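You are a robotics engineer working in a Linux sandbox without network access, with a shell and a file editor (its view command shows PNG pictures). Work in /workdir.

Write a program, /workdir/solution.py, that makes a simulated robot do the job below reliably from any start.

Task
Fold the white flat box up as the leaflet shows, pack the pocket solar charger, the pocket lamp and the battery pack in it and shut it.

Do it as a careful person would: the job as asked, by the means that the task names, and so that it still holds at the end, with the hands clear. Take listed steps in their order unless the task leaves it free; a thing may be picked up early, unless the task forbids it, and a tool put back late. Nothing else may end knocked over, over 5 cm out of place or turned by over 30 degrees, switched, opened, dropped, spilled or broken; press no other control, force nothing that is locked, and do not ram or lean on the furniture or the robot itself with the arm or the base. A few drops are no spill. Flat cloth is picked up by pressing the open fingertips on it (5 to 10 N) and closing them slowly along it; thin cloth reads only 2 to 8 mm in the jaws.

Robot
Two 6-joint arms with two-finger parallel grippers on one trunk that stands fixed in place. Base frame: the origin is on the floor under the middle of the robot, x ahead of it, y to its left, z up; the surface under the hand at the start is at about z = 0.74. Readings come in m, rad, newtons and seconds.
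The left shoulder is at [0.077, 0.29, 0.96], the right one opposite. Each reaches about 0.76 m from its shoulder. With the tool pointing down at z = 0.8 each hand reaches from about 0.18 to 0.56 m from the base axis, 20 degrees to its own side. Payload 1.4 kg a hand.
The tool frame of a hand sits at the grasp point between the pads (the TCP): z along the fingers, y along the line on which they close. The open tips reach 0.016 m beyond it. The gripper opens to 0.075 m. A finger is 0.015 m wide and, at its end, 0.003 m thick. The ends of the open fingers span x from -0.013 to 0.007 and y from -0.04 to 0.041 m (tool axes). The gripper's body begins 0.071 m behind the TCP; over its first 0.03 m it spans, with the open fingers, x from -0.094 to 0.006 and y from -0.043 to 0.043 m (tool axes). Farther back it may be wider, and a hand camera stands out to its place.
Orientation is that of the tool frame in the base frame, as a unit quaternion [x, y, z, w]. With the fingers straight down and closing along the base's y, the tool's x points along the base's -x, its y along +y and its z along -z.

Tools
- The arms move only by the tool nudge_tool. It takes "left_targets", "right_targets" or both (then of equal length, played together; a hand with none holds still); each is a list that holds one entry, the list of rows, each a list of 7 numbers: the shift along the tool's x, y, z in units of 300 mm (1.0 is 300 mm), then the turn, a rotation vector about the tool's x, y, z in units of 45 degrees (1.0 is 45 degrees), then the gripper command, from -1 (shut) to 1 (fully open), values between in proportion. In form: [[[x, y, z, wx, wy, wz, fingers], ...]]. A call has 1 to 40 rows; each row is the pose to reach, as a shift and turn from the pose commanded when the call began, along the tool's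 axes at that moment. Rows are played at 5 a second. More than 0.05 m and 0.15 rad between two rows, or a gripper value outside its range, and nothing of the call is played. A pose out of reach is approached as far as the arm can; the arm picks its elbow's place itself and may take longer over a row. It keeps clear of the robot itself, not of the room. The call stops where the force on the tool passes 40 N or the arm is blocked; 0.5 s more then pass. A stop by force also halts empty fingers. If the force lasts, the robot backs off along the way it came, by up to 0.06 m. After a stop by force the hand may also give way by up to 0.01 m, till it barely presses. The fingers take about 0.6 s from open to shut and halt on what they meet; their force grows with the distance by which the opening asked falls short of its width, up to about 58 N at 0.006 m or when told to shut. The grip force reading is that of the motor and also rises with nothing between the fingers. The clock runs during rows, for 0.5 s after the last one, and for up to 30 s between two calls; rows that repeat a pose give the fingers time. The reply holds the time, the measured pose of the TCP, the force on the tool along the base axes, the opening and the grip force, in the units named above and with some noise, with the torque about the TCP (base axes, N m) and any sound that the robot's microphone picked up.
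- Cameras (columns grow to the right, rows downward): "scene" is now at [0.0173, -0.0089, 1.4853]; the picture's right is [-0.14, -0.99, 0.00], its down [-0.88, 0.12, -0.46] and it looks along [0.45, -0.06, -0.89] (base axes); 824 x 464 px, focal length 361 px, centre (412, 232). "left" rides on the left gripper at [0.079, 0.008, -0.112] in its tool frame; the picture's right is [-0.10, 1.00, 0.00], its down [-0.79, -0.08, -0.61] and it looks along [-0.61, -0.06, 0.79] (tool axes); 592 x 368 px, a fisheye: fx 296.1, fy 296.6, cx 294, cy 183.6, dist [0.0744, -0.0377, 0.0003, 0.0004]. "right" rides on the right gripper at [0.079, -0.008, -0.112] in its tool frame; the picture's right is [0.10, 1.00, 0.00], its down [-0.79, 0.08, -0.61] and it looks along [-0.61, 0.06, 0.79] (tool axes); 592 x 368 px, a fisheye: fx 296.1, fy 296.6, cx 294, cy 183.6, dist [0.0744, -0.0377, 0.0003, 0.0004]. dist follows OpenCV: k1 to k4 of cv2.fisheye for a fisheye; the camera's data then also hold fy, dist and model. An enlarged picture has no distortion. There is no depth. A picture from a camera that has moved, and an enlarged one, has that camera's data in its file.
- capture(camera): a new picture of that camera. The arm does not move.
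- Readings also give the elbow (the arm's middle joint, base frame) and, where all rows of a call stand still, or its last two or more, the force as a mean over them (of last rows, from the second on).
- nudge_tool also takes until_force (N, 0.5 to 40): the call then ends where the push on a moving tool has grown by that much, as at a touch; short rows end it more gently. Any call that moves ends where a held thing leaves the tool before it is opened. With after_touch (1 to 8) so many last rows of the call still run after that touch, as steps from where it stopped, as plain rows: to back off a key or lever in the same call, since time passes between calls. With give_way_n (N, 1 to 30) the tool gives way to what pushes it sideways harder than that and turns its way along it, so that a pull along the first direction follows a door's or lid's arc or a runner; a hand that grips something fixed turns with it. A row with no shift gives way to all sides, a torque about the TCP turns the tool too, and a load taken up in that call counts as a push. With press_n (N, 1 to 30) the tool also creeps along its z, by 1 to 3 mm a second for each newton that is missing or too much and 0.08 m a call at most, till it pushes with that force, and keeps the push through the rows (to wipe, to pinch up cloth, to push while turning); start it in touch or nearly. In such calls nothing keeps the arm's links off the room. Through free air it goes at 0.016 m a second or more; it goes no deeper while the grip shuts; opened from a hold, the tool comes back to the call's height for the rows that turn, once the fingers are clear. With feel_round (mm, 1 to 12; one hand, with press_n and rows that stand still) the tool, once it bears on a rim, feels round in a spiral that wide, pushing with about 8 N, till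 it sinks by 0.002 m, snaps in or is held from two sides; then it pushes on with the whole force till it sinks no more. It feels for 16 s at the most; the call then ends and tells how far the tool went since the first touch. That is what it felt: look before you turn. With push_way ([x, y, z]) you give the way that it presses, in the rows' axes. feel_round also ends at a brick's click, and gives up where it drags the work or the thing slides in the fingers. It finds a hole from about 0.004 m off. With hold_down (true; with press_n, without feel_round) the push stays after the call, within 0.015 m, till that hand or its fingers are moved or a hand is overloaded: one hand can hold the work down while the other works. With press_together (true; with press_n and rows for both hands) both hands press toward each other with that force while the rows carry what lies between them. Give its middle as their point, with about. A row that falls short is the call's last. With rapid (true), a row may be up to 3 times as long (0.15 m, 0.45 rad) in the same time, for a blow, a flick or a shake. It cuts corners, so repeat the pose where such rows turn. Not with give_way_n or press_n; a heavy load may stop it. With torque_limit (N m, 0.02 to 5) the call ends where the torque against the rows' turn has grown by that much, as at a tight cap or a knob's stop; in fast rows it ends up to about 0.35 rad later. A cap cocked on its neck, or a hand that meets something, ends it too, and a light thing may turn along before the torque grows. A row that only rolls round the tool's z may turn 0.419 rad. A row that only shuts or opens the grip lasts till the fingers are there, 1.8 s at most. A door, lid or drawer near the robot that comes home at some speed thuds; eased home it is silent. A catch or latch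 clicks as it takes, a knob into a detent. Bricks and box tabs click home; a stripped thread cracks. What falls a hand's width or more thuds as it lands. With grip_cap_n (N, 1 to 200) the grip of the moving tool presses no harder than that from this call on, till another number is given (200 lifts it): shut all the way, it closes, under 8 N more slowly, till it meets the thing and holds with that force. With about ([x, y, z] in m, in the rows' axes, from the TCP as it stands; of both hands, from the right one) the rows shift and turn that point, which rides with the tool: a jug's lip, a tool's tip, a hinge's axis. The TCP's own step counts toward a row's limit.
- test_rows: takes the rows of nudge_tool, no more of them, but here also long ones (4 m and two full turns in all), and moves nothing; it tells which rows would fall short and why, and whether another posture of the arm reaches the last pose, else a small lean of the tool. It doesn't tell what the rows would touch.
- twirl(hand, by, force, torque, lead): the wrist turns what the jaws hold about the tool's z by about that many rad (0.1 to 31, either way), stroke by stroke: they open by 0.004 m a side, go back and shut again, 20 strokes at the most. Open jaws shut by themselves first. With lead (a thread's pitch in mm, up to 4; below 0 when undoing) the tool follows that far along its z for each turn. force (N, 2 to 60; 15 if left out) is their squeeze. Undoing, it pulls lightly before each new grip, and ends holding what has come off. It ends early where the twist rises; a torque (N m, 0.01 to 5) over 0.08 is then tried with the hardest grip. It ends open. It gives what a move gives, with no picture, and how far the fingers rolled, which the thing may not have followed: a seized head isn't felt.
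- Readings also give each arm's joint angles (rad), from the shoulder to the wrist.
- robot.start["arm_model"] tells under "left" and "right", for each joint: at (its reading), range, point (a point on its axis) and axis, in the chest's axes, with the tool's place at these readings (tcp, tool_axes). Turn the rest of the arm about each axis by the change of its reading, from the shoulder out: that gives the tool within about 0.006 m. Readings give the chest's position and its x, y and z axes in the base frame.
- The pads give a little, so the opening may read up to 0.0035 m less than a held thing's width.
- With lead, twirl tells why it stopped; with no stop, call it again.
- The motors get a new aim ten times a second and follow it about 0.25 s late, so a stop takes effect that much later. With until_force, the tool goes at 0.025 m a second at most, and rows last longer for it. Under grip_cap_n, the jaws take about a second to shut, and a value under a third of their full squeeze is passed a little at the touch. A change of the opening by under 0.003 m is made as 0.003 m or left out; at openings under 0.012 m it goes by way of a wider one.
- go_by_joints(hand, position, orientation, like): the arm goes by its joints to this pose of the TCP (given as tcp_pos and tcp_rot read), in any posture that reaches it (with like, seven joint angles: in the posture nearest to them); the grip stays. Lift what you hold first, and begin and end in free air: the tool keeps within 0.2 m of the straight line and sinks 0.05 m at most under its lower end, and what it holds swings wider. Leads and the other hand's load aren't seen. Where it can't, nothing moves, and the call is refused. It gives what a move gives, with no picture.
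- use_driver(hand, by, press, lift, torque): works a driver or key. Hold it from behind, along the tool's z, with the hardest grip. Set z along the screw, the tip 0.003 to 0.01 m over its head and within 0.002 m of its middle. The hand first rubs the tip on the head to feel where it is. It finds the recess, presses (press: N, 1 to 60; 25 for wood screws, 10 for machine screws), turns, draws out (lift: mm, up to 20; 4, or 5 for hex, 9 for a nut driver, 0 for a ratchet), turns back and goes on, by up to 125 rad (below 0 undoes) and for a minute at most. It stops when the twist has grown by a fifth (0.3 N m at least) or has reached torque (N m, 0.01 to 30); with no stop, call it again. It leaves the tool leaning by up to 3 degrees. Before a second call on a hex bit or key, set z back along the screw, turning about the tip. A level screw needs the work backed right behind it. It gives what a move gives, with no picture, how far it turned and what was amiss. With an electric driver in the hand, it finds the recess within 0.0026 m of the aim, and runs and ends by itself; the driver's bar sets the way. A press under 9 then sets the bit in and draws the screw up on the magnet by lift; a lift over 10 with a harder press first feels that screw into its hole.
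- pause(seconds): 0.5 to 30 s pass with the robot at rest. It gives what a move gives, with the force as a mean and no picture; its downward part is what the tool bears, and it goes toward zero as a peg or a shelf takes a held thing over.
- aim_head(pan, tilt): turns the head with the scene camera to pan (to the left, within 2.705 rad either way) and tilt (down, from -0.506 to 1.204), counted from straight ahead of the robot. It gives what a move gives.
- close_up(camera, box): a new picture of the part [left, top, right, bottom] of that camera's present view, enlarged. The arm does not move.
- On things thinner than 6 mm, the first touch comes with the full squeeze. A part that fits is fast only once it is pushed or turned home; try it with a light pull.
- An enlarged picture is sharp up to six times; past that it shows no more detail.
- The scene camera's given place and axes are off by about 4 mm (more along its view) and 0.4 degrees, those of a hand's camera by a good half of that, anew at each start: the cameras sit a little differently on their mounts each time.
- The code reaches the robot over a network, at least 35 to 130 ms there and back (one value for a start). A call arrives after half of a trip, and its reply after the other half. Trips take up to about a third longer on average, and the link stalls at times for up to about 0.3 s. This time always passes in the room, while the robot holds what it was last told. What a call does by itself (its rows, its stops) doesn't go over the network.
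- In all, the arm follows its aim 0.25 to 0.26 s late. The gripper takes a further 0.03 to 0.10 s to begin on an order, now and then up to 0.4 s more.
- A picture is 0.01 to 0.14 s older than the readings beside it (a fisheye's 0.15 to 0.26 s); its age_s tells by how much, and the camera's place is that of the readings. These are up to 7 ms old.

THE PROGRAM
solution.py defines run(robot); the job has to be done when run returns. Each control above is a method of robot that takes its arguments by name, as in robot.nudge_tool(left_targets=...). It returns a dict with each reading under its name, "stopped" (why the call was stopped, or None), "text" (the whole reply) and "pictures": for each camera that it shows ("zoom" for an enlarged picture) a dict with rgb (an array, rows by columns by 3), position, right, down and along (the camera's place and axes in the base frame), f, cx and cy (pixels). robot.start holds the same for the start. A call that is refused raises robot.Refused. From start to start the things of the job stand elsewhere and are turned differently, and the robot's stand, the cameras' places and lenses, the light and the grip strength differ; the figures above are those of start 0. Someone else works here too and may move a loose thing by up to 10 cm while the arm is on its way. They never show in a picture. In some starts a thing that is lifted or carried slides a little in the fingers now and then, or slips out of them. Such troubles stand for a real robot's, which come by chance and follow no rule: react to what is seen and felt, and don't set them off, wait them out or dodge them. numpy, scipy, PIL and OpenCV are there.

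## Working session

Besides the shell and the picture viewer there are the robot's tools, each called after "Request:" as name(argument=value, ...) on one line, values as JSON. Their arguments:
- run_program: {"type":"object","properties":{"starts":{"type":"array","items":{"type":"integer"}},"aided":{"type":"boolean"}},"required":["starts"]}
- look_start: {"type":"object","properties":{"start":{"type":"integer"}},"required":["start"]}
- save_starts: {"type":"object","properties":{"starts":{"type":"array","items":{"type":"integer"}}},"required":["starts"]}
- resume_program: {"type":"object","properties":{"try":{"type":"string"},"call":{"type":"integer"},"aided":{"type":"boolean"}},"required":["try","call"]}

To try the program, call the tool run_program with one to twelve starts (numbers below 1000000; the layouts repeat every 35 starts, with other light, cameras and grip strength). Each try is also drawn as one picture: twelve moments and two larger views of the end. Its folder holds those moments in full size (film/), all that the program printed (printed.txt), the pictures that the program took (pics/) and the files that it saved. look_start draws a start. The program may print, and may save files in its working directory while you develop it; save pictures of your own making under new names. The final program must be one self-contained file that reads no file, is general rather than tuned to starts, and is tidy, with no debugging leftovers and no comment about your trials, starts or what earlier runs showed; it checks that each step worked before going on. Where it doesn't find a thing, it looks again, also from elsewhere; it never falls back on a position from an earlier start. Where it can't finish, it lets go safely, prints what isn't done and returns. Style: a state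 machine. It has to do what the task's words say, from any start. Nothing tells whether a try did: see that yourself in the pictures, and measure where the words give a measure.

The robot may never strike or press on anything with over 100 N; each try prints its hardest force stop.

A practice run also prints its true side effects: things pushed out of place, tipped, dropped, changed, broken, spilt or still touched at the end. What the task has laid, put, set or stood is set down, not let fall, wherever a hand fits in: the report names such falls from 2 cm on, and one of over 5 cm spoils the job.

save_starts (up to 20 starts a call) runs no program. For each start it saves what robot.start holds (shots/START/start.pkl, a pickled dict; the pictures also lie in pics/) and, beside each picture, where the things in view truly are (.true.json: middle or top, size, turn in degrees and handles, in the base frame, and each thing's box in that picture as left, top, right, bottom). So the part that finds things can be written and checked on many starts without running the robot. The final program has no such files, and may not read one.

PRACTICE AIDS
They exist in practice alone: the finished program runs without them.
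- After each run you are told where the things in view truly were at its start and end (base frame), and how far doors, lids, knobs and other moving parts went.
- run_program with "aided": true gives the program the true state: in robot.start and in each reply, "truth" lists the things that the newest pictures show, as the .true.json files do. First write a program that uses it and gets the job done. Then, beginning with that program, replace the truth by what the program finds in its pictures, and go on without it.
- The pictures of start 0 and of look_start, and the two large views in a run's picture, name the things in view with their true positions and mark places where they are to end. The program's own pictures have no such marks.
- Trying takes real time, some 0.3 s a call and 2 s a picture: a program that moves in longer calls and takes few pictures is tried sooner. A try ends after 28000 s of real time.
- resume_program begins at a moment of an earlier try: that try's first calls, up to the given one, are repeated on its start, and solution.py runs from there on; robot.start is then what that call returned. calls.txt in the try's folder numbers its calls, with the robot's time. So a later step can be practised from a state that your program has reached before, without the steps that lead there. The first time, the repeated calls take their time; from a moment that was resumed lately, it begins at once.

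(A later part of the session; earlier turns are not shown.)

```bash
cd /workdir/runs; sed -n '/^def raise_lid/,$p' ../parts/20_skills.py; for r in 176_start176; do n=$(grep -n "== l/l6" $r/trace.txt | head -1 | cut -d: -f1); tail -n +$n $r/trace.txt | cut -c1-170; done
```

```text
def raise_lid(state, flap, tilt, plate_lean):
    """Raise the back wall and the lid, and squeeze the wings in between the sides."""
    back_crease, wall, holder = vec(56.5, 0, 1.5), vec(-15, 96.5, 35), tool(180, 54)

    def behind(lean):
        return ry(lean) @ tool(-90, tilt)

    def by_flap(a, gap, out=0):
        p = vec(148.1, 0, 0) + (17 + out) * vec(cosd(flap), 0, sind(flap))
        return back_crease + ry(-a) @ p, behind(90 - flap - a), gap, ry(-a) @ up(1.5 * (a > 0))

    def under_lid(a):
        n = vec(-sind(a), 0, cosd(a))
        return back_crease + (110 * cosd(a), -50, 110 * sind(a)) - 5 * n, behind(40), 0, 1.5 * n

    def plate(a, v, squeeze=0):
        R = turn(-np.radians(np.interp(v, (95, 118), (14, 2))) * down_lid(a)) @ tool(180, plate_lean)
        return on_lid(a, 64, v, 16), R, 0, squeeze * ((0, -1, 0) + 0.5 * down_lid(a))

    away = -holder[:, 2]
    over_wall = [(wall + 30 * away + up(50), holder, 30), (wall + 30 * away,)]
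    hold_wall = Beat((), [(wall,)] + still(4, 0) + still(2, 0, up(-9)), step=12, jaws=CARD)
    behind_lid = (on_lid(12, 66, -50, -3), behind(40), 0, 2 * into_lid(12))
    lift = [((180, -50, 14),)] + [under_lid(a) for a in (15, 30, 45, 60, 75, 90)]
    beyond = [((250, -50, 140), behind(30), 0), ((250, -50, 14), behind(40))]
    if state == "open":
        beats = [
            Beat([(by_flap(0, 36, 45)[0] + up(40), behind(90 - flap), 36), by_flap(0, 36, 34)], over_wall, settle=True),
            hold_wall,
            Beat([by_flap(0, 36)] + [by_flap(0, 0)] * 4, jaws=CARD),
            Beat([by_flap(a, 0) for a in (12, 24, 36, 50)], step=30, wait=1.5),
            Beat([by_flap(36, 0), by_flap(26, 0)] + [by_flap(26, 36)] * 3 + [by_flap(26, 36, 45)] + beyond, step=35)]
    elif state == "half raised":
        beats = [Beat(beyond, over_wall, settle=True), hold_wall]
    else:
        beats = [Beat([((120, -50, 200), behind(40), 0), ((120, -50, 105),)], over_wall, settle=True), hold_wall]
    return beats + [
        Beat(lift * (state != "raised") + [behind_lid], step=20),
        Beat([astride(24, -52, 2, gap=gap, roll=-6) for gap in (0, 20, 40, 62)], step=20),
        Beat([astride(30, -52, 2.5, 0, 1)], wait=3),
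        Beat([astride(26, -52, 1.5, 0, 1)],
             [(wall,)] + still(3, 24) + [(wall + 30 * away,), ((-50, 118, 76), plate(26, 118)[1])]),
        Beat((), [((-50, 124, 80), None, 0)] * 2),
        Beat((), [plate(26, 120)], step=20, settle=True),
        Beat([astride(26, -40, 1.5, 2, 1)] + [astride(28, -30, 2, 4.2, 2)] * 2,
             [plate(26, 107, 2)] + [plate(28, 96, 4.2)] * 2, step=6),
        *[Beat([astride(a, -29, 3, 5, 2)], [plate(a, 95, 5)], step=4) for a in (36, 45, 54, 62)],
        Beat([astride(64, -40, 3.5), astride(66, -52, 3.5)], [plate(62, 107), plate(62, 118)], step=10),
        Beat([astride(74, -52, 4, 0, 1)], [((-45, 125, 80),), ((-45, 135, 130),)], step=10, wait=3),
        Beat((), [()], leave=True),
        Beat([astride(50, -52, 0), ((20, -85, 150),)], step=12, leave=True)]


def tuck_flap(lid, top, front):
    """One hand steadies the lid while the other bends the flap under it. They lead it in behind the front wall."""
    def press(a, push, off=0):
        return on_lid(a, 72, -10, -1.5 - drop(top, 0, into_lid(a)) - off), top, 0, push * into_lid(a)

    def tuck(a, bend, r, push, clear=3):
        p = on_lid(a, 103, 10, 0) + r * vec(-sind(a + bend), 0, cosd(a + bend)) - clear * into_lid(a + bend)
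        return np.maximum(p, (-np.inf, 0, 55)), front, 0, push * into_lid(min(a + bend, 172))

    start = max(lid + 1, 54)
    over = [(press(lid, 0, 20)[0] + up(45), top, 0), press(lid, 0, 20)]
    bends = (80, 25, 0), (95, 27, 1.5), (115, 29, 3), (134, 30, 4), (134, 30, 4)
    beats = [Beat(over, settle=True)] if lid > 76 else [
        Beat(over, [((-115, 10, 140), front, 0), tuck(start, 60, 22, 0, 20)], settle=True),
        Beat([press(lid, 0), press(start, 1.5)], step=8),
        Beat([press(start, push) for push in (1.5, 1.5, 2, 2.5, 2.5)], [tuck(start, *bent) for bent in bends], step=4, wait=2),
        *[Beat([press(a - 2, 3)], [tuck(a, bend, r, 4)], step=4)
          for a, bend, r in ((66, 132, 28), (73, 128, 22), (81, 120, 12))],
        Beat((), [((-80, 10, 66),), ((-100, 10, 120),)], leave=True)]
    return beats + [Beat([press(85, 3), press(90, 4), (None, None, 0, (-2, 0, -7.5))], step=6, wait=2),
                    Beat([press(90, 0), press(90, 0, 90)], step=20)]
== l/l6 #414 t851 [368.  -65.5  49.7] 26
  agree #420 0.95
  0 #420 l(214 -0 50) F(1 -1 0) w36.5 r(-40 -96 52) F(0 -0 -1) w30.2  
  1 #421 l(214 -0 50) F(-0 -1 -1) w36.5 r(-17 -96 32) F(2 -1 -13) w2.0  
  2 #422 l(210 0 17) F(0 -1 -0) w2.0 r(-17 -97 32) F(2 1 -11) w2.0  
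  3 #424 l(140 -1 129) F(-2 -1 1) w2.0 r(-17 -97 32) F(1 1 -10) w2.0 bw 43 lid 12 fl 74 box(1 -0 -1|0)
  4 #425 l(253 53 14) F(2 -2 -0) w0.0 r(-17 -97 32) F(1 -0 -10) w2.0 bw 17 lid 0 fl 76 box(1 -0 -1|0)
  5 #426 l(46 51 110) F(-2 1 -1) w0.0 r(-17 -97 32) F(0 0 -10) w2.0 lbe 90 rbe 90 lid 13 box(1 -0 -1|0)
  6 #427 l(38 81 107) F(-1 1 -1) w62.1 r(-17 -97 32) F(1 0 -11) w2.0 lid 23 box(1 -0 -1|0)
  7 #429 l(27 80 97) F(-4 1 -2) w62.3 r(-17 -97 32) F(2 0 -11) w2.0  
  8 #430 l(28 83 99) F(-1 -1 0) w62.1 r(-49 -119 77) F(-1 0 2) w24.1 bw 91 lid 20 
  9 #431 l(28 83 99) F(-1 -1 -0) w62.1 r(-50 -125 81) F(-0 0 -1) w0.0  
  10 #434 l(28 83 99) F(-0 -0 -0) w62.1 r(15 -120 97) F(-0 -0 -0) w0.0  
  11 #435 l(26 60 96) F(-2 -4 -2) w62.6 r(5 -88 90) F(2 5 -2) w0.0 lw 104 rw 105 lid 23 
  12 #436 l(21 60 93) F(-3 -3 -5) w62.6 r(-1 -87 83) F(3 5 -1) w0.0 lid 28 
  13 #437 l(15 60 88) F(-3 -5 -6) w62.6 r(-8 -86 73) F(4 3 -0) w0.0 lid 35 
  14 #438 l(10 59 81) F(-2 -6 -5) w62.6 r(-15 -85 63) F(4 4 -1) w0.0 lid 44 fl 72 
  15 #439 l(10 59 75) F(-2 -7 -6) w62.6 r(-19 -85 53) F(3 5 1) w0.0 lid 56 
  16 #440 l(-7 73 69) F(-1 1 -2) w62.3 r(-5 -120 63) F(-1 0 -2) w0.0 lw 87 rw 88 box(-6 5 3|0)
  17 #442 l(-9 74 60) F(-1 1 -3) w62.3 r(-45 -136 130) F(0 0 0) w0.0 lid 65 box(-6 5 3|0)
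  18 #444 l(-9 74 60) F(-0 0 -3) w62.3  box(-6 5 3|0)
  19 #446  lbe 88 bw 51 lw 61 rw 61 lid 37 box(-7 6 3|0)
  agree #447 0.87
  seen #447 [359.  -67.5  53.2] bw70/51 lid12/37  s(4 -52 2) l(4 2 3) b(9 46 -0)
== l/l6 #447 t927 [359.  -67.5  53.2] 26
  agree #453 0.85
  0 #453 l(119 50 104) F(-0 0 0) w0.0 r(-41 -97 51) F(-0 0 1) w30.4 rbe 88 
  1 #454 l(119 50 103) F(-0 1 -1) w0.0 r(-18 -99 33) F(5 -1 -9) w2.0  box(1 -3 -1|0)
  2 #455 l(41 53 113) F(-1 -0 0) w0.0 r(-17 -98 33) F(2 -0 -9) w2.0 lid 44 box(1 -3 -1|0)
  3 #456 l(28 80 112) F(-0 2 -0) w61.8 r(-17 -98 33) F(3 0 -10) w2.0 lid 48 box(1 -3 -1|0)
  4 #458 l(14 82 102) F(-1 1 -1) w61.8 r(-17 -98 33) F(1 -0 -10) w2.0 lid 50 box(1 -3 -1|0)
  5 #459 l(21 87 102) F(-0 -0 -1) w61.8 r(-53 -123 76) F(0 -1 1) w23.8 bw 74 box(-1 3 -2|0)
  6 #460 l(21 87 102) F(-1 -1 0) w61.8 r(-53 -128 80) F(-1 0 1) w0.0  box(-1 3 -2|0)
  7 #463 l(21 87 102) F(-0 -1 0) w61.8 r(14 -120 95) F(1 -0 -0) w0.0  box(-1 3 -2|0)
  8 #464 l(20 60 99) F(0 -3 -1) w62.1 r(9 -93 90) F(0 5 1) w0.0 lw 102 rw 100 lid 53 box(-0 -0 -2|0)
  9 #465 l(13 60 94) F(-1 -4 -1) w62.1 r(2 -92 83) F(1 6 -2) w0.0 lid 57 box(0 0 -2|0)
  10 #466 l(10 60 89) F(-1 -5 -4) w62.1 r(-1 -91 79) F(3 4 -4) w0.0 lbe 90 rbe 90 lid 60 box(0 0 -2|0)
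  11 #467 l(9 58 87) F(-2 -7 -6) w62.1 r(-2 -90 75) F(3 4 -4) w0.0 lbe 93 rbe 94 lw 107 box(0 0 -2|0)
  12 #468 l(7 57 83) F(-2 -9 -9) w62.1 r(-5 -91 67) F(4 3 -2) w0.0 lbe 89 rbe 101 lw 110 box(0 0 -2|0)
  13 #469 l(-11 75 70) F(-1 0 -0) w61.8 r(-6 -120 64) F(1 -1 -1) w0.0 rbe 90 lw 88 rw 88 lid 62 box(-0 1 -2|0)
  14 #471 l(-11 79 59) F(0 -0 -3) w61.8 r(-44 -134 130) F(-1 0 0) w0.0 bw 90 lid 70 box(-0 1 -2|0)
  15 #473 l(-11 80 59) F(-0 1 -3) w61.8  box(-0 1 -2|0)
  16 #475   box(-0 1 -2|0)
  agree #476 0.94
  seen #476 [359.  -68.5  52.3] bw90 lid72  s(4 -52 2) l(4 2 3) b(9 46 -0)
== l/l13 #476 t991 [359.  -68.5  52.3] 56
  agree #482 0.92
  0 #482 l(-4 11 91) F(1 1 0) w0.0 r(-72 -8 76) F(-1 0 1) w0.0  
  1 #483 l(-8 13 72) F(-0 -2 -1) w0.0 r(-72 -9 76) F(0 -1 0) w0.0  
  2 #485 l(1 11 71) F(-4 -2 -6) w0.0 r(-38 -16 58) F(12 2 -7) w0.0 bw 85 lid 77 fl 75 box(11 1 4|0)
  3 #486 l(-1 19 75) F(-0 -1 1) w0.0 r(-27 -20 67) F(2 1 -1) w0.0  box(15 3 6|0)
  4 #487 l(-3 19 73) F(-3 -1 -3) w0.0 r(-27 -21 67) F(2 -1 -1) w0.0  box(16 2 7|0)
  5 #488 l(-9 18 64) F(-1 -1 -2) w0.0 r(-31 -20 67) F(-1 0 0) w0.0 bw 91 fl 62 box(16 2 7|0)
  6 #490 l(-9 18 64) F(-2 -1 -2) w0.0  box(16 2 7|0)
  7 #492 l(-11 19 53) F(-3 -1 -9) w0.0 lid 85 fl 31 box(16 2 7|0)
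  8 #493 l(-14 12 144) F(1 -1 1) w0.0 lid 82 fl 51 box(16 2 7|0)
  agree #495 0.83
  agree #497 0.90
  seen #497 [ 368.   -56.  -120.5] bw68/90 lid128/82 box(-0 -1 -180|0) s(4 -52 2) l(4 2 3) b(9 46 -0)
== l/r20 #497 t1030 [ 368.   -56.  -120.5] 1
  agree #502 0.89
  0 #502 r(-21 -10 51) F(-1 -0 -2) w0.0 fl 48 box(-0 -1 -180|0)
  1 #504 r(-16 -9 50) F(-1 -0 -7) w0.0  box(-0 -1 -180|0)
  2 #505 r(-13 -9 138) F(1 -1 1) w0.0  box(-0 -1 -180|0)
  agree #507 0.90
  seen #507 [ 368.   -56.  -120.5] bw67/90 lid129/83 box(-0 -1 -180|0) s(4 -52 2) l(4 2 3) b(9 46 -0)
```

```bash
cd /workdir; wc -l parts/*.py; cat parts/20_skills.py
```

```text
   378 parts/10_base.py
    80 parts/15_box.py
   353 parts/20_skills.py
   130 parts/25_play.py
   202 parts/28_view.py
    74 parts/29_room.py
   328 parts/30_plan.py
   314 parts/40_see.py
   340 parts/50_job.py
  2199 total


# ---------------------------------------------------------------------------------------------------- the skills
# A skill is a list of beats in the frame of the box. One hand works and the other may hold.

class Beat:
    """Ways for the working and the holding hand, played together, and what follows them.

    step: the longest stride. settle: the hands are in free air and correct their place. wait: seconds for a crease
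    to take its set. jaws: the least and the most that the moved hand's jaws must read. leave: that hand goes to rest.
    when: a test of the hands and the moved arm, without which the beat is left out.
    """

    def __init__(self, work=(), hold=(), step=45, settle=False, wait=0, jaws=None, leave=False, when=None):
        self.ways = ([Way(*w) for w in work], [Way(*w) for w in hold])
        self.step, self.settle, self.wait, self.jaws = step, settle, wait, jaws
        self.leave, self.when = leave, when

    def but(self, work, hold):
        return Beat(work, hold, self.step, self.settle, self.wait, self.jaws, self.leave, self.when)


def clicked(hands, _):
    return hands.clicked


def not_clicked(hands, _):
    return not hands.clicked


def lagging(_, arm):
    """Whether friction holds the fingertip back from where it is pushed along the table."""
    return (arm.aim.p - arm.tip()[0]) @ unit(arm.aim.force * (1, 1, 0)) > 3.5


def within(frame, beats):
    return [b.but(*map(frame.ways, b.ways)) for b in beats]


def on_side(side, beats):
    """Skills are written for the box's right side (-1) and mirrored for its left (1)."""
    return within(Frame(0, 0, 0, side), beats)


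def by_holder(beats):
    return [b.but(*b.ways[::-1]) for b in beats]


def to_follow(beats):
    """Beats that count when a place is chosen for a skill, but are left to the next skill."""
    return [Beat(*beat.ways, leave=beat.leave, when=lambda *_: False) for beat in beats]


def still(rows, gap=None, force=(0, 0, 0)):
    return [(None, None, gap, force)] * rows


def drop(R, gap, down=(0, 0, -1)):
    """How far the lowest corner of the fingers lies under their middle."""
    return max(down @ R @ (x, y, 0) for x in (-13, 7) for y in (-gap / 2 - 3, gap / 2 + 3))


def set_of(bent):
    """The angle that a crease springs back to."""
    return 0.62 * (bent - 12)


CARD, DOUBLE_WALL, EAR = (1.0, 4.5), (8.1, 12.5), (36.8, 41)
LIGHTLY = 7.4


class Grip(namedtuple("Grip", "take carry let")):
    """The beats that take hold of something, the pose that carries it, and the beats that let it go."""

    def slant(self):
        return round(np.degrees(np.arccos(min(-self.carry.R[2, 2], 1))))


def grip_on_side(side, grip):
    return Grip(on_side(side, grip.take), Frame(0, 0, 0, side).ways([grip.carry])[0], on_side(side, grip.let))


def ear_grip(R):
    """One fingertip pushes against the edge of the flat back ear, which puts the other just over the slit beside it."""
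    def outer_finger(v, z, lean, force=(0, 0, 0)):
        return vec(74 + 12 * R[0, 2], v, z + drop(R, 0)) + rx(lean) @ vec(0, 20, 0), rx(lean) @ R, 40, force

    p = vec(74, -119.8, drop(R, 0))
    take = [Beat([outer_finger(-147, 90, 8), outer_finger(-147, 12, 8)], settle=True),
            Beat([outer_finger(-147, 0, 8, up(-push)) for push in range(4)], step=4),
            Beat([outer_finger(-131, 0, 8, (0, 1.8, -2.5))], step=3),
            *[Beat([outer_finger(-131, 0, 8, (0, push, -1.5))] * 2, when=lagging) for push in (1.9, 2.7, 3.8, 5.2)],
            Beat([outer_finger(-130, 0, 4, (0, 1.8, -4)), outer_finger(-129, 0, 1.5, (0, 1.8, -7))]
                 + [outer_finger(-129, 0, -1, (0, 1.5, -10))] * 3 + still(3, 35.5, up(-8)), jaws=EAR)]
    return Grip(take, Way(p + up(1), R, 35.5, up(-1)), [Beat([(p, None, 42), (), (), (p + up(90),)])])


def wall_grip(u, v, R, jaws):
    """A pinch on an upright wall of the tray."""
    p, shut = vec(u, v, 27), LIGHTLY * (jaws == DOUBLE_WALL)
    take = [Beat([(p + up(70), R, 36), (p + up(32),)], settle=True), Beat([(p,)] + still(4, shut), step=16, jaws=jaws)]
    return Grip(take, Way(p + up(1.5), R, shut), [Beat([(p,), ()] + still(3, 36) + [(p + up(70),)])])


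def ear_grips(sides):
    return [grip_on_side(side, ear_grip(tool(heading, tilt)))
            for side in sides for heading in (0, 180) for tilt in (12, 28, 3, 42)]


def side_grips(sides):
    return [grip_on_side(side, wall_grip(0, -97, tool(heading, tilt), CARD))
            for side in sides for heading in (0, 180) for tilt in (5, 28)]


def front_grips():
    return [wall_grip(-53, v, tool(heading, tilt), DOUBLE_WALL)
            for v in (-60, 60) for heading in (-90, 90) for tilt in (5, 28)]


def pinch_fold(start, top, heading, tilt):
    """Bend a pinched panel, whose crease is the x axis and which lies toward -y when flat, and let it go."""
    def at(angle, gap=0, push=2):
        return (0, -16 * cosd(angle), 1.5 + 16 * sind(angle)), tool(heading, tilt, 90 - angle), gap, up(-push)

    def arc(a, b):
        return np.linspace(a, b, int(abs(b - a) / 15) + 2)[1:]

    rest = set_of(top) + 2
    return [Beat([at(a) for a in arc(start, top)], wait=2.5),
            Beat([at(a, 0, 1) for a in arc(top, rest)] + [at(rest, 0, 0), at(rest, 30, 0), ()]
                 + [((0, -60 * cosd(rest), 60 * sind(rest)),), ((0, -60 * cosd(rest), 100),)])]


def prise_side(R):
    """Lift a flat side by its back ear. The outer finger then holds the ear down while the inner leaves the slit."""
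    crease, grip = vec(0, -96.5, 1.5), ear_grip(R)

    def rolled(a):
        return crease + rx(-a) @ (grip.carry.p - crease - up(1)), rx(-a) @ R, grip.carry.gap, up(-1)

    def in_slit(a, z, gap):
        return vec(74, -99.5, z) + rx(-a) @ vec(0, -gap / 2, drop(R, 0)), rx(-a) @ R, gap

    return grip.take + [
        Beat([rolled(a) for a in (0, 13, 26, 39, 52)], wait=2),
        Beat([in_slit(52, 2, gap) for gap in (41, 41, 41, 36, 31, 27, 27)]),
        Beat([in_slit(a, z, 27) for a, z in ((40, 2), (30, 2), (20, 2), (10, 4), (10, 4), (0, 8), (0, 8), (-8, 12))]),
        Beat([in_slit(-8, 60, 27)], step=25)]


def fold_side(heading, tilt, holder, flat):
    """With the floor held down, get under a side and push it far enough over to stand."""
    floor, crease, R = vec(-30, 55, 3), vec(0, -96.5, 1.5), tool(heading, tilt, 35)
    holder, low = ry(tilt * cosd(heading)) @ rx(-22) @ tool(holder), 3 + drop(R, 0)

    def pushed(a, push):
        n = vec(0, sind(a), cosd(a))
        return crease + 33 * vec(0, -cosd(a), sind(a)) - 4.5 * n, R, 0, push * n

    return (prise_side(tool(heading, tilt)) if flat else []) + [
        Beat([((0, -165, 85), tool(heading, tilt, 15), 0), ((0, -165, low + 6), R)],
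             [(floor + (0, 30, 95), holder, 0), (floor + up(12),)], settle=True),
        Beat([((0, -160, low),)], [(floor,), (floor, None, 0, (0, -2, -12))], step=4),
        Beat([((0, -131, low),)] + [pushed(a, 3) for a in range(30, 140, 15)] + [pushed(150, p) for p in (7, 11, 14)],
             step=12, wait=4.5),
        Beat([pushed(a, 0) for a in (145, 120, 90)] + [((0, -125, 40),), ((0, -125, 95), tool(heading, tilt, 15))],
             [(floor,), (floor,), (floor + (0, 30, 95),)], step=25)]


def fold_ears(grip, angles, tilt):
    """With the other side held, take each ear by its faces and turn it round its crease. End -1 is the front."""
    beats = by_holder(grip.take + [Beat([(*grip.carry[:3], up(-5))])])
    for end, start in angles.items():
        def at(a, gap, z=27):
            along = vec(end * cosd(a), sind(a), 0)
            return vec(end * 53.2, -97, z) + 36 * along, tool(90 + end * (90 + a), tilt), gap

        beats += [Beat([at(start, 40, 90), at(start, 40, 58)], settle=True),
                  Beat([at(start, 40)] + still(4, 0), step=16, jaws=CARD),
                  Beat([at(a, 0) for a in np.linspace(start, 152, 14)[1:]], wait=4),
                  Beat([at(a, 0) for a in (136, 120, 105, 90)] + [at(90, 24)] * 3 + [at(90, 24, 90)])]
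    return beats + by_holder(grip.let)


def roll_front(wall, bend, grip, tilt, press):
    """Raise the front wall, roll its top and the inner wall over the ears and squeeze the tabs up to their slots.

    The wall starts at the angle wall, with the inner wall bent against it by bend. The finger nearer to the lid
    does the rolling. It backs off once, so that the ears, which the roll pushes inward, spring back.
    """
    def hand(lean):
        return ry(-lean) @ tool(-90, tilt)

    def far_finger(p, lean, force, gap):
        return p - (gap / 2 + 1.5) * vec(cosd(lean), 0, sind(lean)), hand(lean), gap, force

    def rolled(a, b, gap, off=0):
        r, push, lean = (np.interp(a + b, (58, 88, 120, 140, 180), along)
                         for along in ((31.5, 24.5, 27, 29, 32), (2.6, 3, 5, 5.5, 6), (30, 30, 26, 24, 4)))
        n = vec(sind(a + b), 0, cosd(a + b))
        p = vec(-56.5 - 48.5 * cosd(a) - r * cosd(a + b), 0, 1.5 + 48.5 * sind(a) + r * sind(a + b))
        return far_finger(p - (2.5 + off) * n, lean, push * n * (off == 0), gap)

    def pressed(*ways):
        return [far_finger(vec(u, 0, z), 0, up(-push), gap) for u, z, push, gap in ways]

    def seat(gap):
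        stroke = [((-53, 0, low + 14 - 4 * k), None, gap, up(-3.5 * k)) for k in (0, 1, 2, 3, 4, 4)]
        return Beat([((-53, 0, low + 14), None, 16)] * 3 + stroke, when=not_clicked)

    floor, holder = vec(12, 0, 3) + 12 * unit(press[:, 0] * (1, 1, 0)), ry(30) @ press
    graze, low, edge = 3 + drop(hand(35), 0), 7 + drop(hand(0), 0), vec(-49, 0, 49)
    flat, jaws = wall + bend < 18, 44 * (rolled(wall, bend, 44, 18)[0][2] > 22)
    rise = [rolled(a, bend, jaws) for a in (12, 24, 36, 48, 58) if a > wall]
    roll = [Beat(rise or [rolled(wall, bend, jaws)], step=14),
            Beat([rolled(max(wall, 60 + gap / 20), bend, max(gap, jaws)) for gap in (8, 16, 25, 34, 44)]),
            Beat([rolled(max(wall, a), bend, 44) for a in (73, 86)] + [rolled(90, max(bend, 10), 44)], step=8),
            Beat([rolled(92, max(bend, b), 44 + b / 20) for b in (28, 48, 70, 90, 90)], step=6)]
    if flat:
        begin = by_holder(grip.take) + [
            Beat([((-180, -15, 100), hand(35), 0), ((-178, -15, 20),)], [(grip.carry.p + up(38),)], settle=True),
            Beat([((-170, -15, graze),), ((-138, -10, graze),)], step=10),
            Beat((), [grip.carry], step=10)] + by_holder(grip.let)
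    elif wall + bend < 190:
        p, R = rolled(wall, bend, jaws, 18)[:2]
        begin = [Beat([(p + (-25, 0, 60), R, jaws), (np.maximum(p, (-np.inf, 0, 12)),)], settle=True)]
    else:
        begin, roll = [Beat(pressed((-23, 110, 0, 48), (-23, 70, 0, 48)), settle=True)], []
    return begin + within(Frame(5 * flat, 0, 0), [
        Beat((), [(floor + (15, 0, 85), holder, 0), (floor + up(10),)], settle=not flat),
        Beat((), [(floor,), (floor, None, 0, (-4, 0, -20))], step=4),
        *roll,
        Beat(pressed((-23, 42, 8, 48), *[(-23, 38, 9, 48)] * 3), step=6),
        Beat(pressed((-29, 52, 4, 48), *[(-33, 55, 3, 48)] * 2), step=6),
        Beat(pressed((-23, 44, 7, 46), (-21, 34, 8, 43), (-20, 26, 9, 41), (-20, 20, 9, 40)), step=4),
        Beat(pressed((-23, 16, 7, 35), (-27, 12, 6, 30))
             + [((gap / 2 - 58, 0, low), None, gap, up(-5)) for gap in (25, 20, 15, 15)], step=4, jaws=(0, 21)),
        *[seat(gap) for gap in (9.4, 8.8, 8.2, 7.6, 9.2, 8.4, 0, 9.6, 9, 8.4, 7.8, 7)],
        Beat([((-53, 0, low + 8), None, 24)] * 3 + [((-53, 0, 80),)]),
        Beat((), [(floor,), (floor + (20, 0, 90),)], leave=True),
        Beat([(edge + up(25), tool(-90 + 50 * np.sign(tilt), tilt), 0), (), (edge + up(5),)], when=clicked),
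        Beat([(edge,), (edge, None, 0, up(-24)), ()], step=4, when=clicked),
        Beat([(edge,), (edge + up(50),)], step=20, when=clicked)])


def fold_edge(grip, crease, top, heading, tilt):
    """One hand lifts the tray, so that the other gets a wing or the flap between its jaws and can bend it."""
    R = tool(heading, tilt, 42)
    low = 4.5 + drop(R, 54)
    beats = [Beat([((0, -62, 95), tool(heading, tilt, 20), 54), ((0, -58, low), R)], settle=True),
             Beat([((0, -12, low),)], step=12),
             Beat([(None, None, gap) for gap in (40, 28, 16, 0, 0)], jaws=(1, 16)),
             Beat([((0, -16 * sind(42), 1.5 + 16 * cosd(42)),)], step=8)]
    reach, slide, close, lower = within(crease, beats)
    return (by_holder(grip.take)
            + [reach.but(reach.ways[0], [(grip.carry.p + up(27),)]), slide, close,
               lower.but(lower.ways[0], [(grip.carry.p - up(2),)]), Beat((), grip.let[0].ways[0], leave=True)]
            + within(crease, pinch_fold(48, top, heading, tilt)))


def on_lid(a, r, v, depth):
    """A point r from the lid's crease and depth under the lid, with the back wall up and the lid bent by a."""
    return vec(56.5, v, 46.5) + r * vec(-sind(a), 0, cosd(a)) + depth * into_lid(a)


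def into_lid(a):
    return vec(-cosd(a), 0, -sind(a))


def down_lid(a):
    return vec(sind(a), 0, -cosd(a))


def astride(a, v, push, squeeze=0, bear=0, gap=62, roll=18):
    """One finger on the lid at v, the other down beside its right wing. Bearing on the crease keeps the tray put."""
    R = turn(np.radians(roll) * down_lid(a)) @ tool(0, 55 - 0.6 * a)
    return on_lid(a, 68, v, -3) + R[:, 1] * gap / 2, R, gap, push * into_lid(a) + bear * down_lid(a) + (0, squeeze, 0)


def raise_lid(state, flap, tilt, plate_lean):
    """Raise the back wall and the lid, and squeeze the wings in between the sides."""
    back_crease, wall, holder = vec(56.5, 0, 1.5), vec(-15, 96.5, 35), tool(180, 54)

    def behind(lean):
        return ry(lean) @ tool(-90, tilt)

    def by_flap(a, gap, out=0):
        p = vec(148.1, 0, 0) + (17 + out) * vec(cosd(flap), 0, sind(flap))
        return back_crease + ry(-a) @ p, behind(90 - flap - a), gap, ry(-a) @ up(1.5 * (a > 0))

    def under_lid(a):
        n = vec(-sind(a), 0, cosd(a))
        return back_crease + (110 * cosd(a), -50, 110 * sind(a)) - 5 * n, behind(40), 0, 1.5 * n

    def plate(a, v, squeeze=0):
        R = turn(-np.radians(np.interp(v, (95, 118), (14, 2))) * down_lid(a)) @ tool(180, plate_lean)
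        return on_lid(a, 64, v, 16), R, 0, squeeze * ((0, -1, 0) + 0.5 * down_lid(a))

    away = -holder[:, 2]
    over_wall = [(wall + 30 * away + up(50), holder, 30), (wall + 30 * away,)]
    hold_wall = Beat((), [(wall,)] + still(4, 0) + still(2, 0, up(-9)), step=12, jaws=CARD)
    behind_lid = (on_lid(12, 66, -50, -3), behind(40), 0, 2 * into_lid(12))
    lift = [((180, -50, 14),)] + [under_lid(a) for a in (15, 30, 45, 60, 75, 90)]
    beyond = [((250, -50, 140), behind(30), 0), ((250, -50, 14), behind(40))]
    if state == "open":
        beats = [
            Beat([(by_flap(0, 36, 45)[0] + up(40), behind(90 - flap), 36), by_flap(0, 36, 34)], over_wall, settle=True),
            hold_wall,
            Beat([by_flap(0, 36)] + [by_flap(0, 0)] * 4, jaws=CARD),
            Beat([by_flap(a, 0) for a in (12, 24, 36, 50)], step=30, wait=1.5),
            Beat([by_flap(36, 0), by_flap(26, 0)] + [by_flap(26, 36)] * 3 + [by_flap(26, 36, 45)] + beyond, step=35)]
    elif state == "half raised":
        beats = [Beat(beyond, over_wall, settle=True), hold_wall]
    else:
        beats = [Beat([((120, -50, 200), behind(40), 0), ((120, -50, 105),)], over_wall, settle=True), hold_wall]
    return beats + [
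        Beat(lift * (state != "raised") + [behind_lid], step=20),
        Beat([astride(24, -52, 2, gap=gap, roll=-6) for gap in (0, 20, 40, 62)], step=20),
        Beat([astride(30, -52, 2.5, 0, 1)], wait=3),
        Beat([astride(26, -52, 1.5, 0, 1)],
             [(wall,)] + still(3, 24) + [(wall + 30 * away,), ((-50, 118, 76), plate(26, 118)[1])]),
        Beat((), [((-50, 124, 80), None, 0)] * 2),
        Beat((), [plate(26, 120)], step=20, settle=True),
        Beat([astride(26, -40, 1.5, 2, 1)] + [astride(28, -30, 2, 4.2, 2)] * 2,
             [plate(26, 107, 2)] + [plate(28, 96, 4.2)] * 2, step=6),
        *[Beat([astride(a, -29, 3, 5, 2)], [plate(a, 95, 5)], step=4) for a in (36, 45, 54, 62)],
        Beat([astride(64, -40, 3.5), astride(66, -52, 3.5)], [plate(62, 107), plate(62, 118)], step=10),
        Beat([astride(74, -52, 4, 0, 1)], [((-45, 125, 80),), ((-45, 135, 130),)], step=10, wait=3),
        Beat((), [()], leave=True),
        Beat([astride(50, -52, 0), ((20, -85, 150),)], step=12, leave=True)]


def tuck_flap(lid, top, front):
    """One hand steadies the lid while the other bends the flap under it. They lead it in behind the front wall."""
    def press(a, push, off=0):
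        return on_lid(a, 72, -10, -1.5 - drop(top, 0, into_lid(a)) - off), top, 0, push * into_lid(a)

    def tuck(a, bend, r, push, clear=3):
        p = on_lid(a, 103, 10, 0) + r * vec(-sind(a + bend), 0, cosd(a + bend)) - clear * into_lid(a + bend)
        return np.maximum(p, (-np.inf, 0, 55)), front, 0, push * into_lid(min(a + bend, 172))

    start = max(lid + 1, 54)
    over = [(press(lid, 0, 20)[0] + up(45), top, 0), press(lid, 0, 20)]
    bends = (80, 25, 0), (95, 27, 1.5), (115, 29, 3), (134, 30, 4), (134, 30, 4)
    beats = [Beat(over, settle=True)] if lid > 76 else [
        Beat(over, [((-115, 10, 140), front, 0), tuck(start, 60, 22, 0, 20)], settle=True),
        Beat([press(lid, 0), press(start, 1.5)], step=8),
        Beat([press(start, push) for push in (1.5, 1.5, 2, 2.5, 2.5)], [tuck(start, *bent) for bent in bends], step=4, wait=2),
        *[Beat([press(a - 2, 3)], [tuck(a, bend, r, 4)], step=4)
          for a, bend, r in ((66, 132, 28), (73, 128, 22), (81, 120, 12))],
        Beat((), [((-80, 10, 66),), ((-100, 10, 120),)], leave=True)]
    return beats + [Beat([press(85, 3), press(90, 4), (None, None, 0, (-2, 0, -7.5))], step=6, wait=2),
                    Beat([press(90, 0), press(90, 0, 90)], step=20)]
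```

```bash
cd /workdir; cat parts/15_box.py; cat dev/dj.py
```

```text
# ---------------------------------------------------------------------------------------------------- the box

Panel = namedtuple("Panel", "parent pivot axis outline")
SIDES = {-1: "right", 1: "left"}


def both_halves(half):
    return half + [(u, -v) for u, v in half[::-1]]


def make_panels():
    """The blank as it lies flat. Each panel turns up about its crease, and parents come before their children."""
    panels = {
        "floor": Panel(None, (0, 0), (0, 0), both_halves([(-56.5, 96.5), (56.5, 96.5)])),
        "front wall": Panel("floor", (-56.5, 0), (0, 1), both_halves([(-101.5, 97.8), (-61.5, 97.8), (-56.5, 96.5)])),
        "wall top": Panel("front wall", (-101.5, 0), (0, 1), both_halves([(-108.4, 93.2), (-101.5, 93.2)])),
        "inner wall": Panel("wall top", (-108.4, 0), (0, 1), both_halves(
            [(-150.3, 35.5), (-153.3, 37.8), (-153.3, 68.6), (-150.3, 71), (-150.3, 90.5), (-108.4, 93.2)])),
        "back wall": Panel("floor", (56.5, 0), (0, -1), both_halves([(56.5, 96.1), (101.5, 96.1)])),
        "lid": Panel("back wall", (101.5, 0), (0, -1), both_halves([(101.5, 92), (204.6, 92)])),
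        "flap": Panel("lid", (204.6, 0), (0, -1), both_halves([(204.6, 87), (241.5, 75.2)]))}
    for side, name in SIDES.items():
        def half(*outline):
            return [(u, side * v) for u, v in outline[::side]]

        wall = name + " side"
        panels[wall] = Panel("floor", (0, side * 96.5), (side, 0),
                             half((-53.5, 96.5), (-53.5, 141.5), (53.5, 141.5), (53.5, 96.5)))
        panels[name + " front ear"] = Panel(wall, (-53.2, 0), (0, 1), half(
            (-53.2, 100.2), (-110.8, 100.2), (-110.8, 129.5), (-91.5, 139.5), (-53.2, 139.5)))
        panels[name + " back ear"] = Panel(wall, (53.2, 0), (0, -1), half(
            (53.2, 139.5), (85.5, 139.5), (105, 129.5), (105, 100.2), (53.2, 100.2)))
        panels[name + " wing"] = Panel("lid", (0, side * 92), (side, 0), half(
            (108, 92), (109.5, 99), (113.8, 106), (122.5, 114.2), (133.2, 121.1), (148.2, 128.7), (183, 128.7), (197.5, 92)))
    return panels


PANELS = make_panels()
FLAT = dict.fromkeys(PANELS, 0.0)
SLOTS = [[(u, side * v) for u, v in ((-51.5, 34.8), (-46.8, 34.8), (-46.8, 71.4), (-51.5, 71.4))] for side in SIDES]
THICKNESS = 3.0


def hinges(angles):
    """For each panel, the turn and the shift that take it from the flat blank to its folded place."""
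    moves = {None: (np.eye(3), np.zeros(3))}
    for name, panel in PANELS.items():
        R, t = moves[panel.parent]
        step, pivot = turn(np.radians(angles[name]) * vec(*panel.axis, 0)), vec(*panel.pivot, THICKNESS / 2)
        moves[name] = R @ step, t + R @ (pivot - step @ pivot)
    return moves


def outlines(angles, height=THICKNESS / 2):
    """The corners of each panel in the box's frame. Height 0 is the card's outer face."""
    moves = hinges(angles)
    return {name: np.insert(np.array(panel.outline, float), 2, height, 1) @ moves[name][0].T + moves[name][1]
            for name, panel in PANELS.items()}


def footprint(angles):
    """Points all along the panels' outlines."""
    points = np.concatenate([np.linspace(a, b, int(np.linalg.norm(b - a) / 30) + 2)
                             for outline in outlines(angles).values() for a, b in zip(outline, np.roll(outline, -1, 0))])
    return points[np.unique(np.round(points / 12), axis=0, return_index=True)[1]]


Item = namedtuple("Item", "size colour strength slot")
ITEMS = {"solar charger": Item((70, 48, 16), (0, 1, 0), 0.07, -51),
         "lamp": Item((70, 34, 18), (1, 1, 0), 0.45, 5),
         "battery pack": Item((69, 38, 19), (0, 0, 1), 0.3, 56)}


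def block(size, margin=0):
    """Points around the foot and the top of a thing that lies on the table."""
    u, v = size[0] / 2 + margin, size[1] / 2 + margin
    outline = both_halves([(-u, 1), (-u, v - 3), (3 - u, v), (-u / 3, v), (u / 3, v), (u - 3, v), (u, v - 3), (u, 1)])
    return np.array([(*p, z) for p in outline for z in (2, size[2] - 1)])
"""the job with logging and checkpoints; truth is only printed"""
from hz import *
import full,time,traceback
from p1 import tf,TN
from p3 import LONG
BACK={v:k for k,v in LONG.items()}
class Rec:
    def __init__(s,robot,start=None): s.r=robot; s.start=start or robot.start; s.Refused=robot.Refused; s.n=0; s.truth={}; s.clock=0; s.log=[]; s.f=open('trace.txt','w'); s.note(robot.start)
    def note(s,r):
        for t in r.get('truth') or []: s.truth[t['name'].replace('white flat box ','')]=t
        s.clock=r.get('clock',s.clock)
    def say(s,*a): print(*a,file=s.f,flush=True)
    def __getattr__(s,name):
        def f(**kw):
            r=getattr(s.r,name)(**kw); s.n+=1; s.note(r)
            if s.n<30: s.log.append((name,kw,r))
            if r.get('stopped'): s.say('   STOP',s.n,r['stopped'][:90])
            for l in r['text'].split('\n'):
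                if any(k in l.lower() for k in('heard','out of reach')): s.say('   TEXT',s.n,l[:160])
            return r
        return f
def instrument(j,r):
    H,E=j.hands,j.eyes; f=lambda v:'(%.0f %.0f %.0f)'%tuple(v); r.last={}; r.bias=r.__dict__.get('bias')
    def tang(): return {SHORT[k]:t['now'] for k,t in r.truth.items() if k in SHORT}
    def off():
        if 'white flat box' not in r.truth or E.box is None or r.bias is None: return ''
        t=r.truth['white flat box']; p=tf(t)+r.bias; d=E.box.inner(p*(1,1,0)); dy=wrap(p[2]-E.box.pose[2])
        return '' if abs(d).max()<2.5 and abs(dy)<1 and not t['tilt'] else 'box(%.0f %.0f %.0f|%s)'%(d[0],d[1],dy,t['tilt'])
    def play(beats,w,check=None):
        for i,b in enumerate(beats):
            n=r.n
            try: Hands.play(H,[b],w,check if b.settle else None)
            finally:
                if b.settle: check=None
                a=tang(); ch=' '.join('%s %.0f'%(k,v) for k,v in a.items() if abs(v-r.last.get(k,0))>2); r.last.update({k:v for k,v in a.items() if abs(v-r.last.get(k,0))>2})
                if r.n>n: r.say('  %d #%d'%(i,r.n),' '.join('%s%s F%s w%.1f'%(h[0],f(E.box.inner(a.tip()[0])),f(a.push@E.box.axes),a.width) for h,a in H.arms.items() if not a.parked),ch,off())
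            if r.__dict__.get('fails') and r.fails[0]==i: r.fails.pop(0); raise Trouble('injected')
    H.play=play
    agree=Sight.agreement
    def agreement(s,pose,angles):
        v=agree(s,pose,angles); r.say('  agree #%d %.2f'%(r.n,v)); return v
    Sight.agreement=agreement
    ci=E.confirm_item
    def confirm_item(n,c):
        fr=ci(n,c); r.say('  confirm',n,fr.pose-E.items[n].pose); return fr
    E.confirm_item=confirm_item
    def wrap_state(name):
        g=getattr(j,name)
        def state():
            tag=''
            if name=='haul': tag='H%s(%.0f,%.0f,%.0f)'%(j.task.worker[0],*j.path[-1])
            if name in('shift','drag'): tag='%s%s%d:%s(%.0f,%.0f)'%(name[0].upper(),j.task.worker[0],j.task.grip.slant(),j.item[0],*j.target.pose[:2])
            if name in('fold','pack'): tag='%s/%s%.0f'%(''.join(w[0] for w in j.step.name.split()[-2:] if w!='the'),j.task.worker[0],j.planner.ease(j.task,E.box.pose)[0])
            if tag:
                r.tags=r.__dict__.get('tags',[])+[name+(j.item if name in('shift','drag') else '' if name=='haul' else j.step.name)]
                if len(r.tags)>4 and len(set(r.tags[-5:]))==1: print('LOOP'); return None
                r.say('==',tag,'#%d t%.0f'%(r.n,r.clock),E.box.pose,j.step.tasks(j.planner).index(j.task) if name=='fold' else ''); print(tag,end=' ')
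            if name=='choose': ck(j,r)
            if name=='recover': r.say('== recover #%d'%r.n)
            free=j.expected[1] if j.expected else []
            try: nxt=g()
            except Trouble as e: r.say('TROUBLE #%d'%r.n,e); print('#%d'%r.n,end=' '); raise
            if name=='survey':
                if r.truth: r.bias=E.box.pose-tf(r.truth['white flat box'])
                pickle.dump((r.start,r.log),open('log.pkl','wb'))
            if name=='calibrate': r.say('cal',[(len(c.sightings),np.degrees(c.arm.errors[:6]),c.arm.errors[6:9],'%.2f'%np.sqrt(np.mean(c.misses(c.arm.errors/c.DOUBT)[18:]**2))) for c in j.calibrations.values() if c.sightings])
            if name=='inspect':
                a=tang(); txt=' '.join('%s%.0f'%(BACK[k],E.angles[k])+('/%.0f'%a[BACK[k]] if BACK[k] in a and abs(a[BACK[k]]-E.angles[k])>4 else '') for k in free)
                r.say('  seen #%d'%r.n,E.box.pose,txt,off(),*['%s%s'%(n[0],f(E.box.inner(fr.origin)+up(wrap(2*(fr.pose[2]-E.box.pose[2]))/2))) for n,fr in E.items.items() if E.in_tray(fr)])
                if txt: print('[%s]'%txt,end=' ')
            return nxt
        state.__name__=name; setattr(j,name,state)
    for n in 'survey calibrate inspect choose fold haul shift pack recover'.split(): wrap_state(n)
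def ck(j,r):
    os.makedirs('ck',exist_ok=True); E={k:v for k,v in j.eyes.__dict__.items() if k not in('hands','room','confirm_item')}
    if not os.path.exists('ck/room.pkl'): pickle.dump((r.start,j.eyes.room),open('ck/room.pkl','wb'))
    pickle.dump((j.hands.arms,j.calibrations,E,len(j.stages),r.truth,r.bias),open('ck/%d.pkl'%r.n,'wb'))
def restore(robot,run,n):
    d='/workdir/runs/%s/ck/'%run; start,room=pickle.load(open(d+'room.pkl','rb')); arms,cal,E,ns,truth,bias=pickle.load(open(d+'%d.pkl'%n,'rb'))
    r=Rec(robot,start); r.n=n
    if 'white flat box' in r.truth and abs(tf(r.truth['white flat box'])-tf(truth['white flat box'])).max()>15: raise RuntimeError('replay diverged')
    r.truth={**truth,**r.truth}; r.bias=bias; j=Job(r); j.hands.arms=arms; j.calibrations=cal; j.eyes.__dict__.update(E); j.hands.room=j.eyes.room=room
    j.planner=Planner(arms,j.eyes); j.stages=j.stages[-ns:]; j.uncalibrated=[]
    for st in j.stages[-2]: st.laid=j.eyes.in_tray(j.eyes.items[st.item])
    return j,r
def go(j,r):
    instrument(j,r)
    try: j.run()
    except Exception: traceback.print_exc(limit=-4); raise
    finally: print('t%.0f'%r.clock)
def run(robot):
    r=Rec(robot); go(Job(r),r)
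Job.MOST_TROUBLES=5
class Halt(BaseException): pass
def resume(run,n,moves=99,prepare=None):
    def f(robot):
        j,r=restore(robot,run,n); choose=j.choose; count=[0]
        def limited():
            count[0]+=1
            return choose() if count[0]<=moves else None
        j.choose=limited; j.survey=lambda:j.choose
        if prepare: prepare(j,r)
        b=r.bias; instrument(j,r); j.survey=lambda:j.choose; j.run(); print('t%.0f'%r.clock); robot.aim_head(pan=2.5,tilt=0)
    return f
def fail(*beats):
    def prepare(j,r): r.fails=list(beats)
    return prepare
def jolt(du=0,dv=0,dyaw=0,**arms):
    """perturb the believed box pose, and the arms' believed tips (box axes)"""
    def prepare(j,r):
        b=j.eyes.box
        for h,d in arms.items(): a=j.hands.arms[h]; a.errors[6:9]-=b.axes@vec(*d); a.restart()
        j.eyes.box=Frame(*b.outer((du,dv,0))[:2],b.pose[2]+dyaw)
    return prepare
class Lab:
    """free experiments from a checkpoint"""
    def __init__(s,robot,run,n): s.j,s.r=restore(robot,run,n); s.H,s.E=s.j.hands,s.j.eyes
    def rep(s,tag='',*keys):
        f=lambda v:'(%.1f %.1f %.1f)'%tuple(v); E=s.E; t=s.r.truth['white flat box']; p=tf(t)+s.r.bias; d=E.box.inner(p*(1,1,0))
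        a={SHORT[k]:t['now'] for k,t in s.r.truth.items() if k in SHORT}
        print(tag,' '.join('%s%s F(%.0f %.0f %.0f) w%.1f'%(h[0],f(E.box.inner(a.tip()[0])),*(a.push@E.box.axes),a.width) for h,a in s.H.arms.items() if not a.parked),'b(%.0f %.0f %.0f)'%(d[0],d[1],wrap(p[2]-E.box.pose[2])),' '.join('%s%.0f'%(k,a[k]) for k in keys if k in a))
    def do(s,beats,hand,side=-1,v=True,keys=()):
        for i,b in enumerate(within(s.E.box,on_side(side,beats))):
            try: s.H.play([b],hand)
            finally:
                if v: s.rep(' %d'%i,*keys)
    def snap(s,h): return s.H.call('capture',camera=h)
def lab(f,run,n):
    def g(robot):
        b=Lab(robot,run,n)
        try: f(b)
        except Trouble as e: print('TROUBLE',b.r.n,e)
        print('t%.0f'%b.r.clock); robot.aim_head(pan=2.5,tilt=0)
    return g
```

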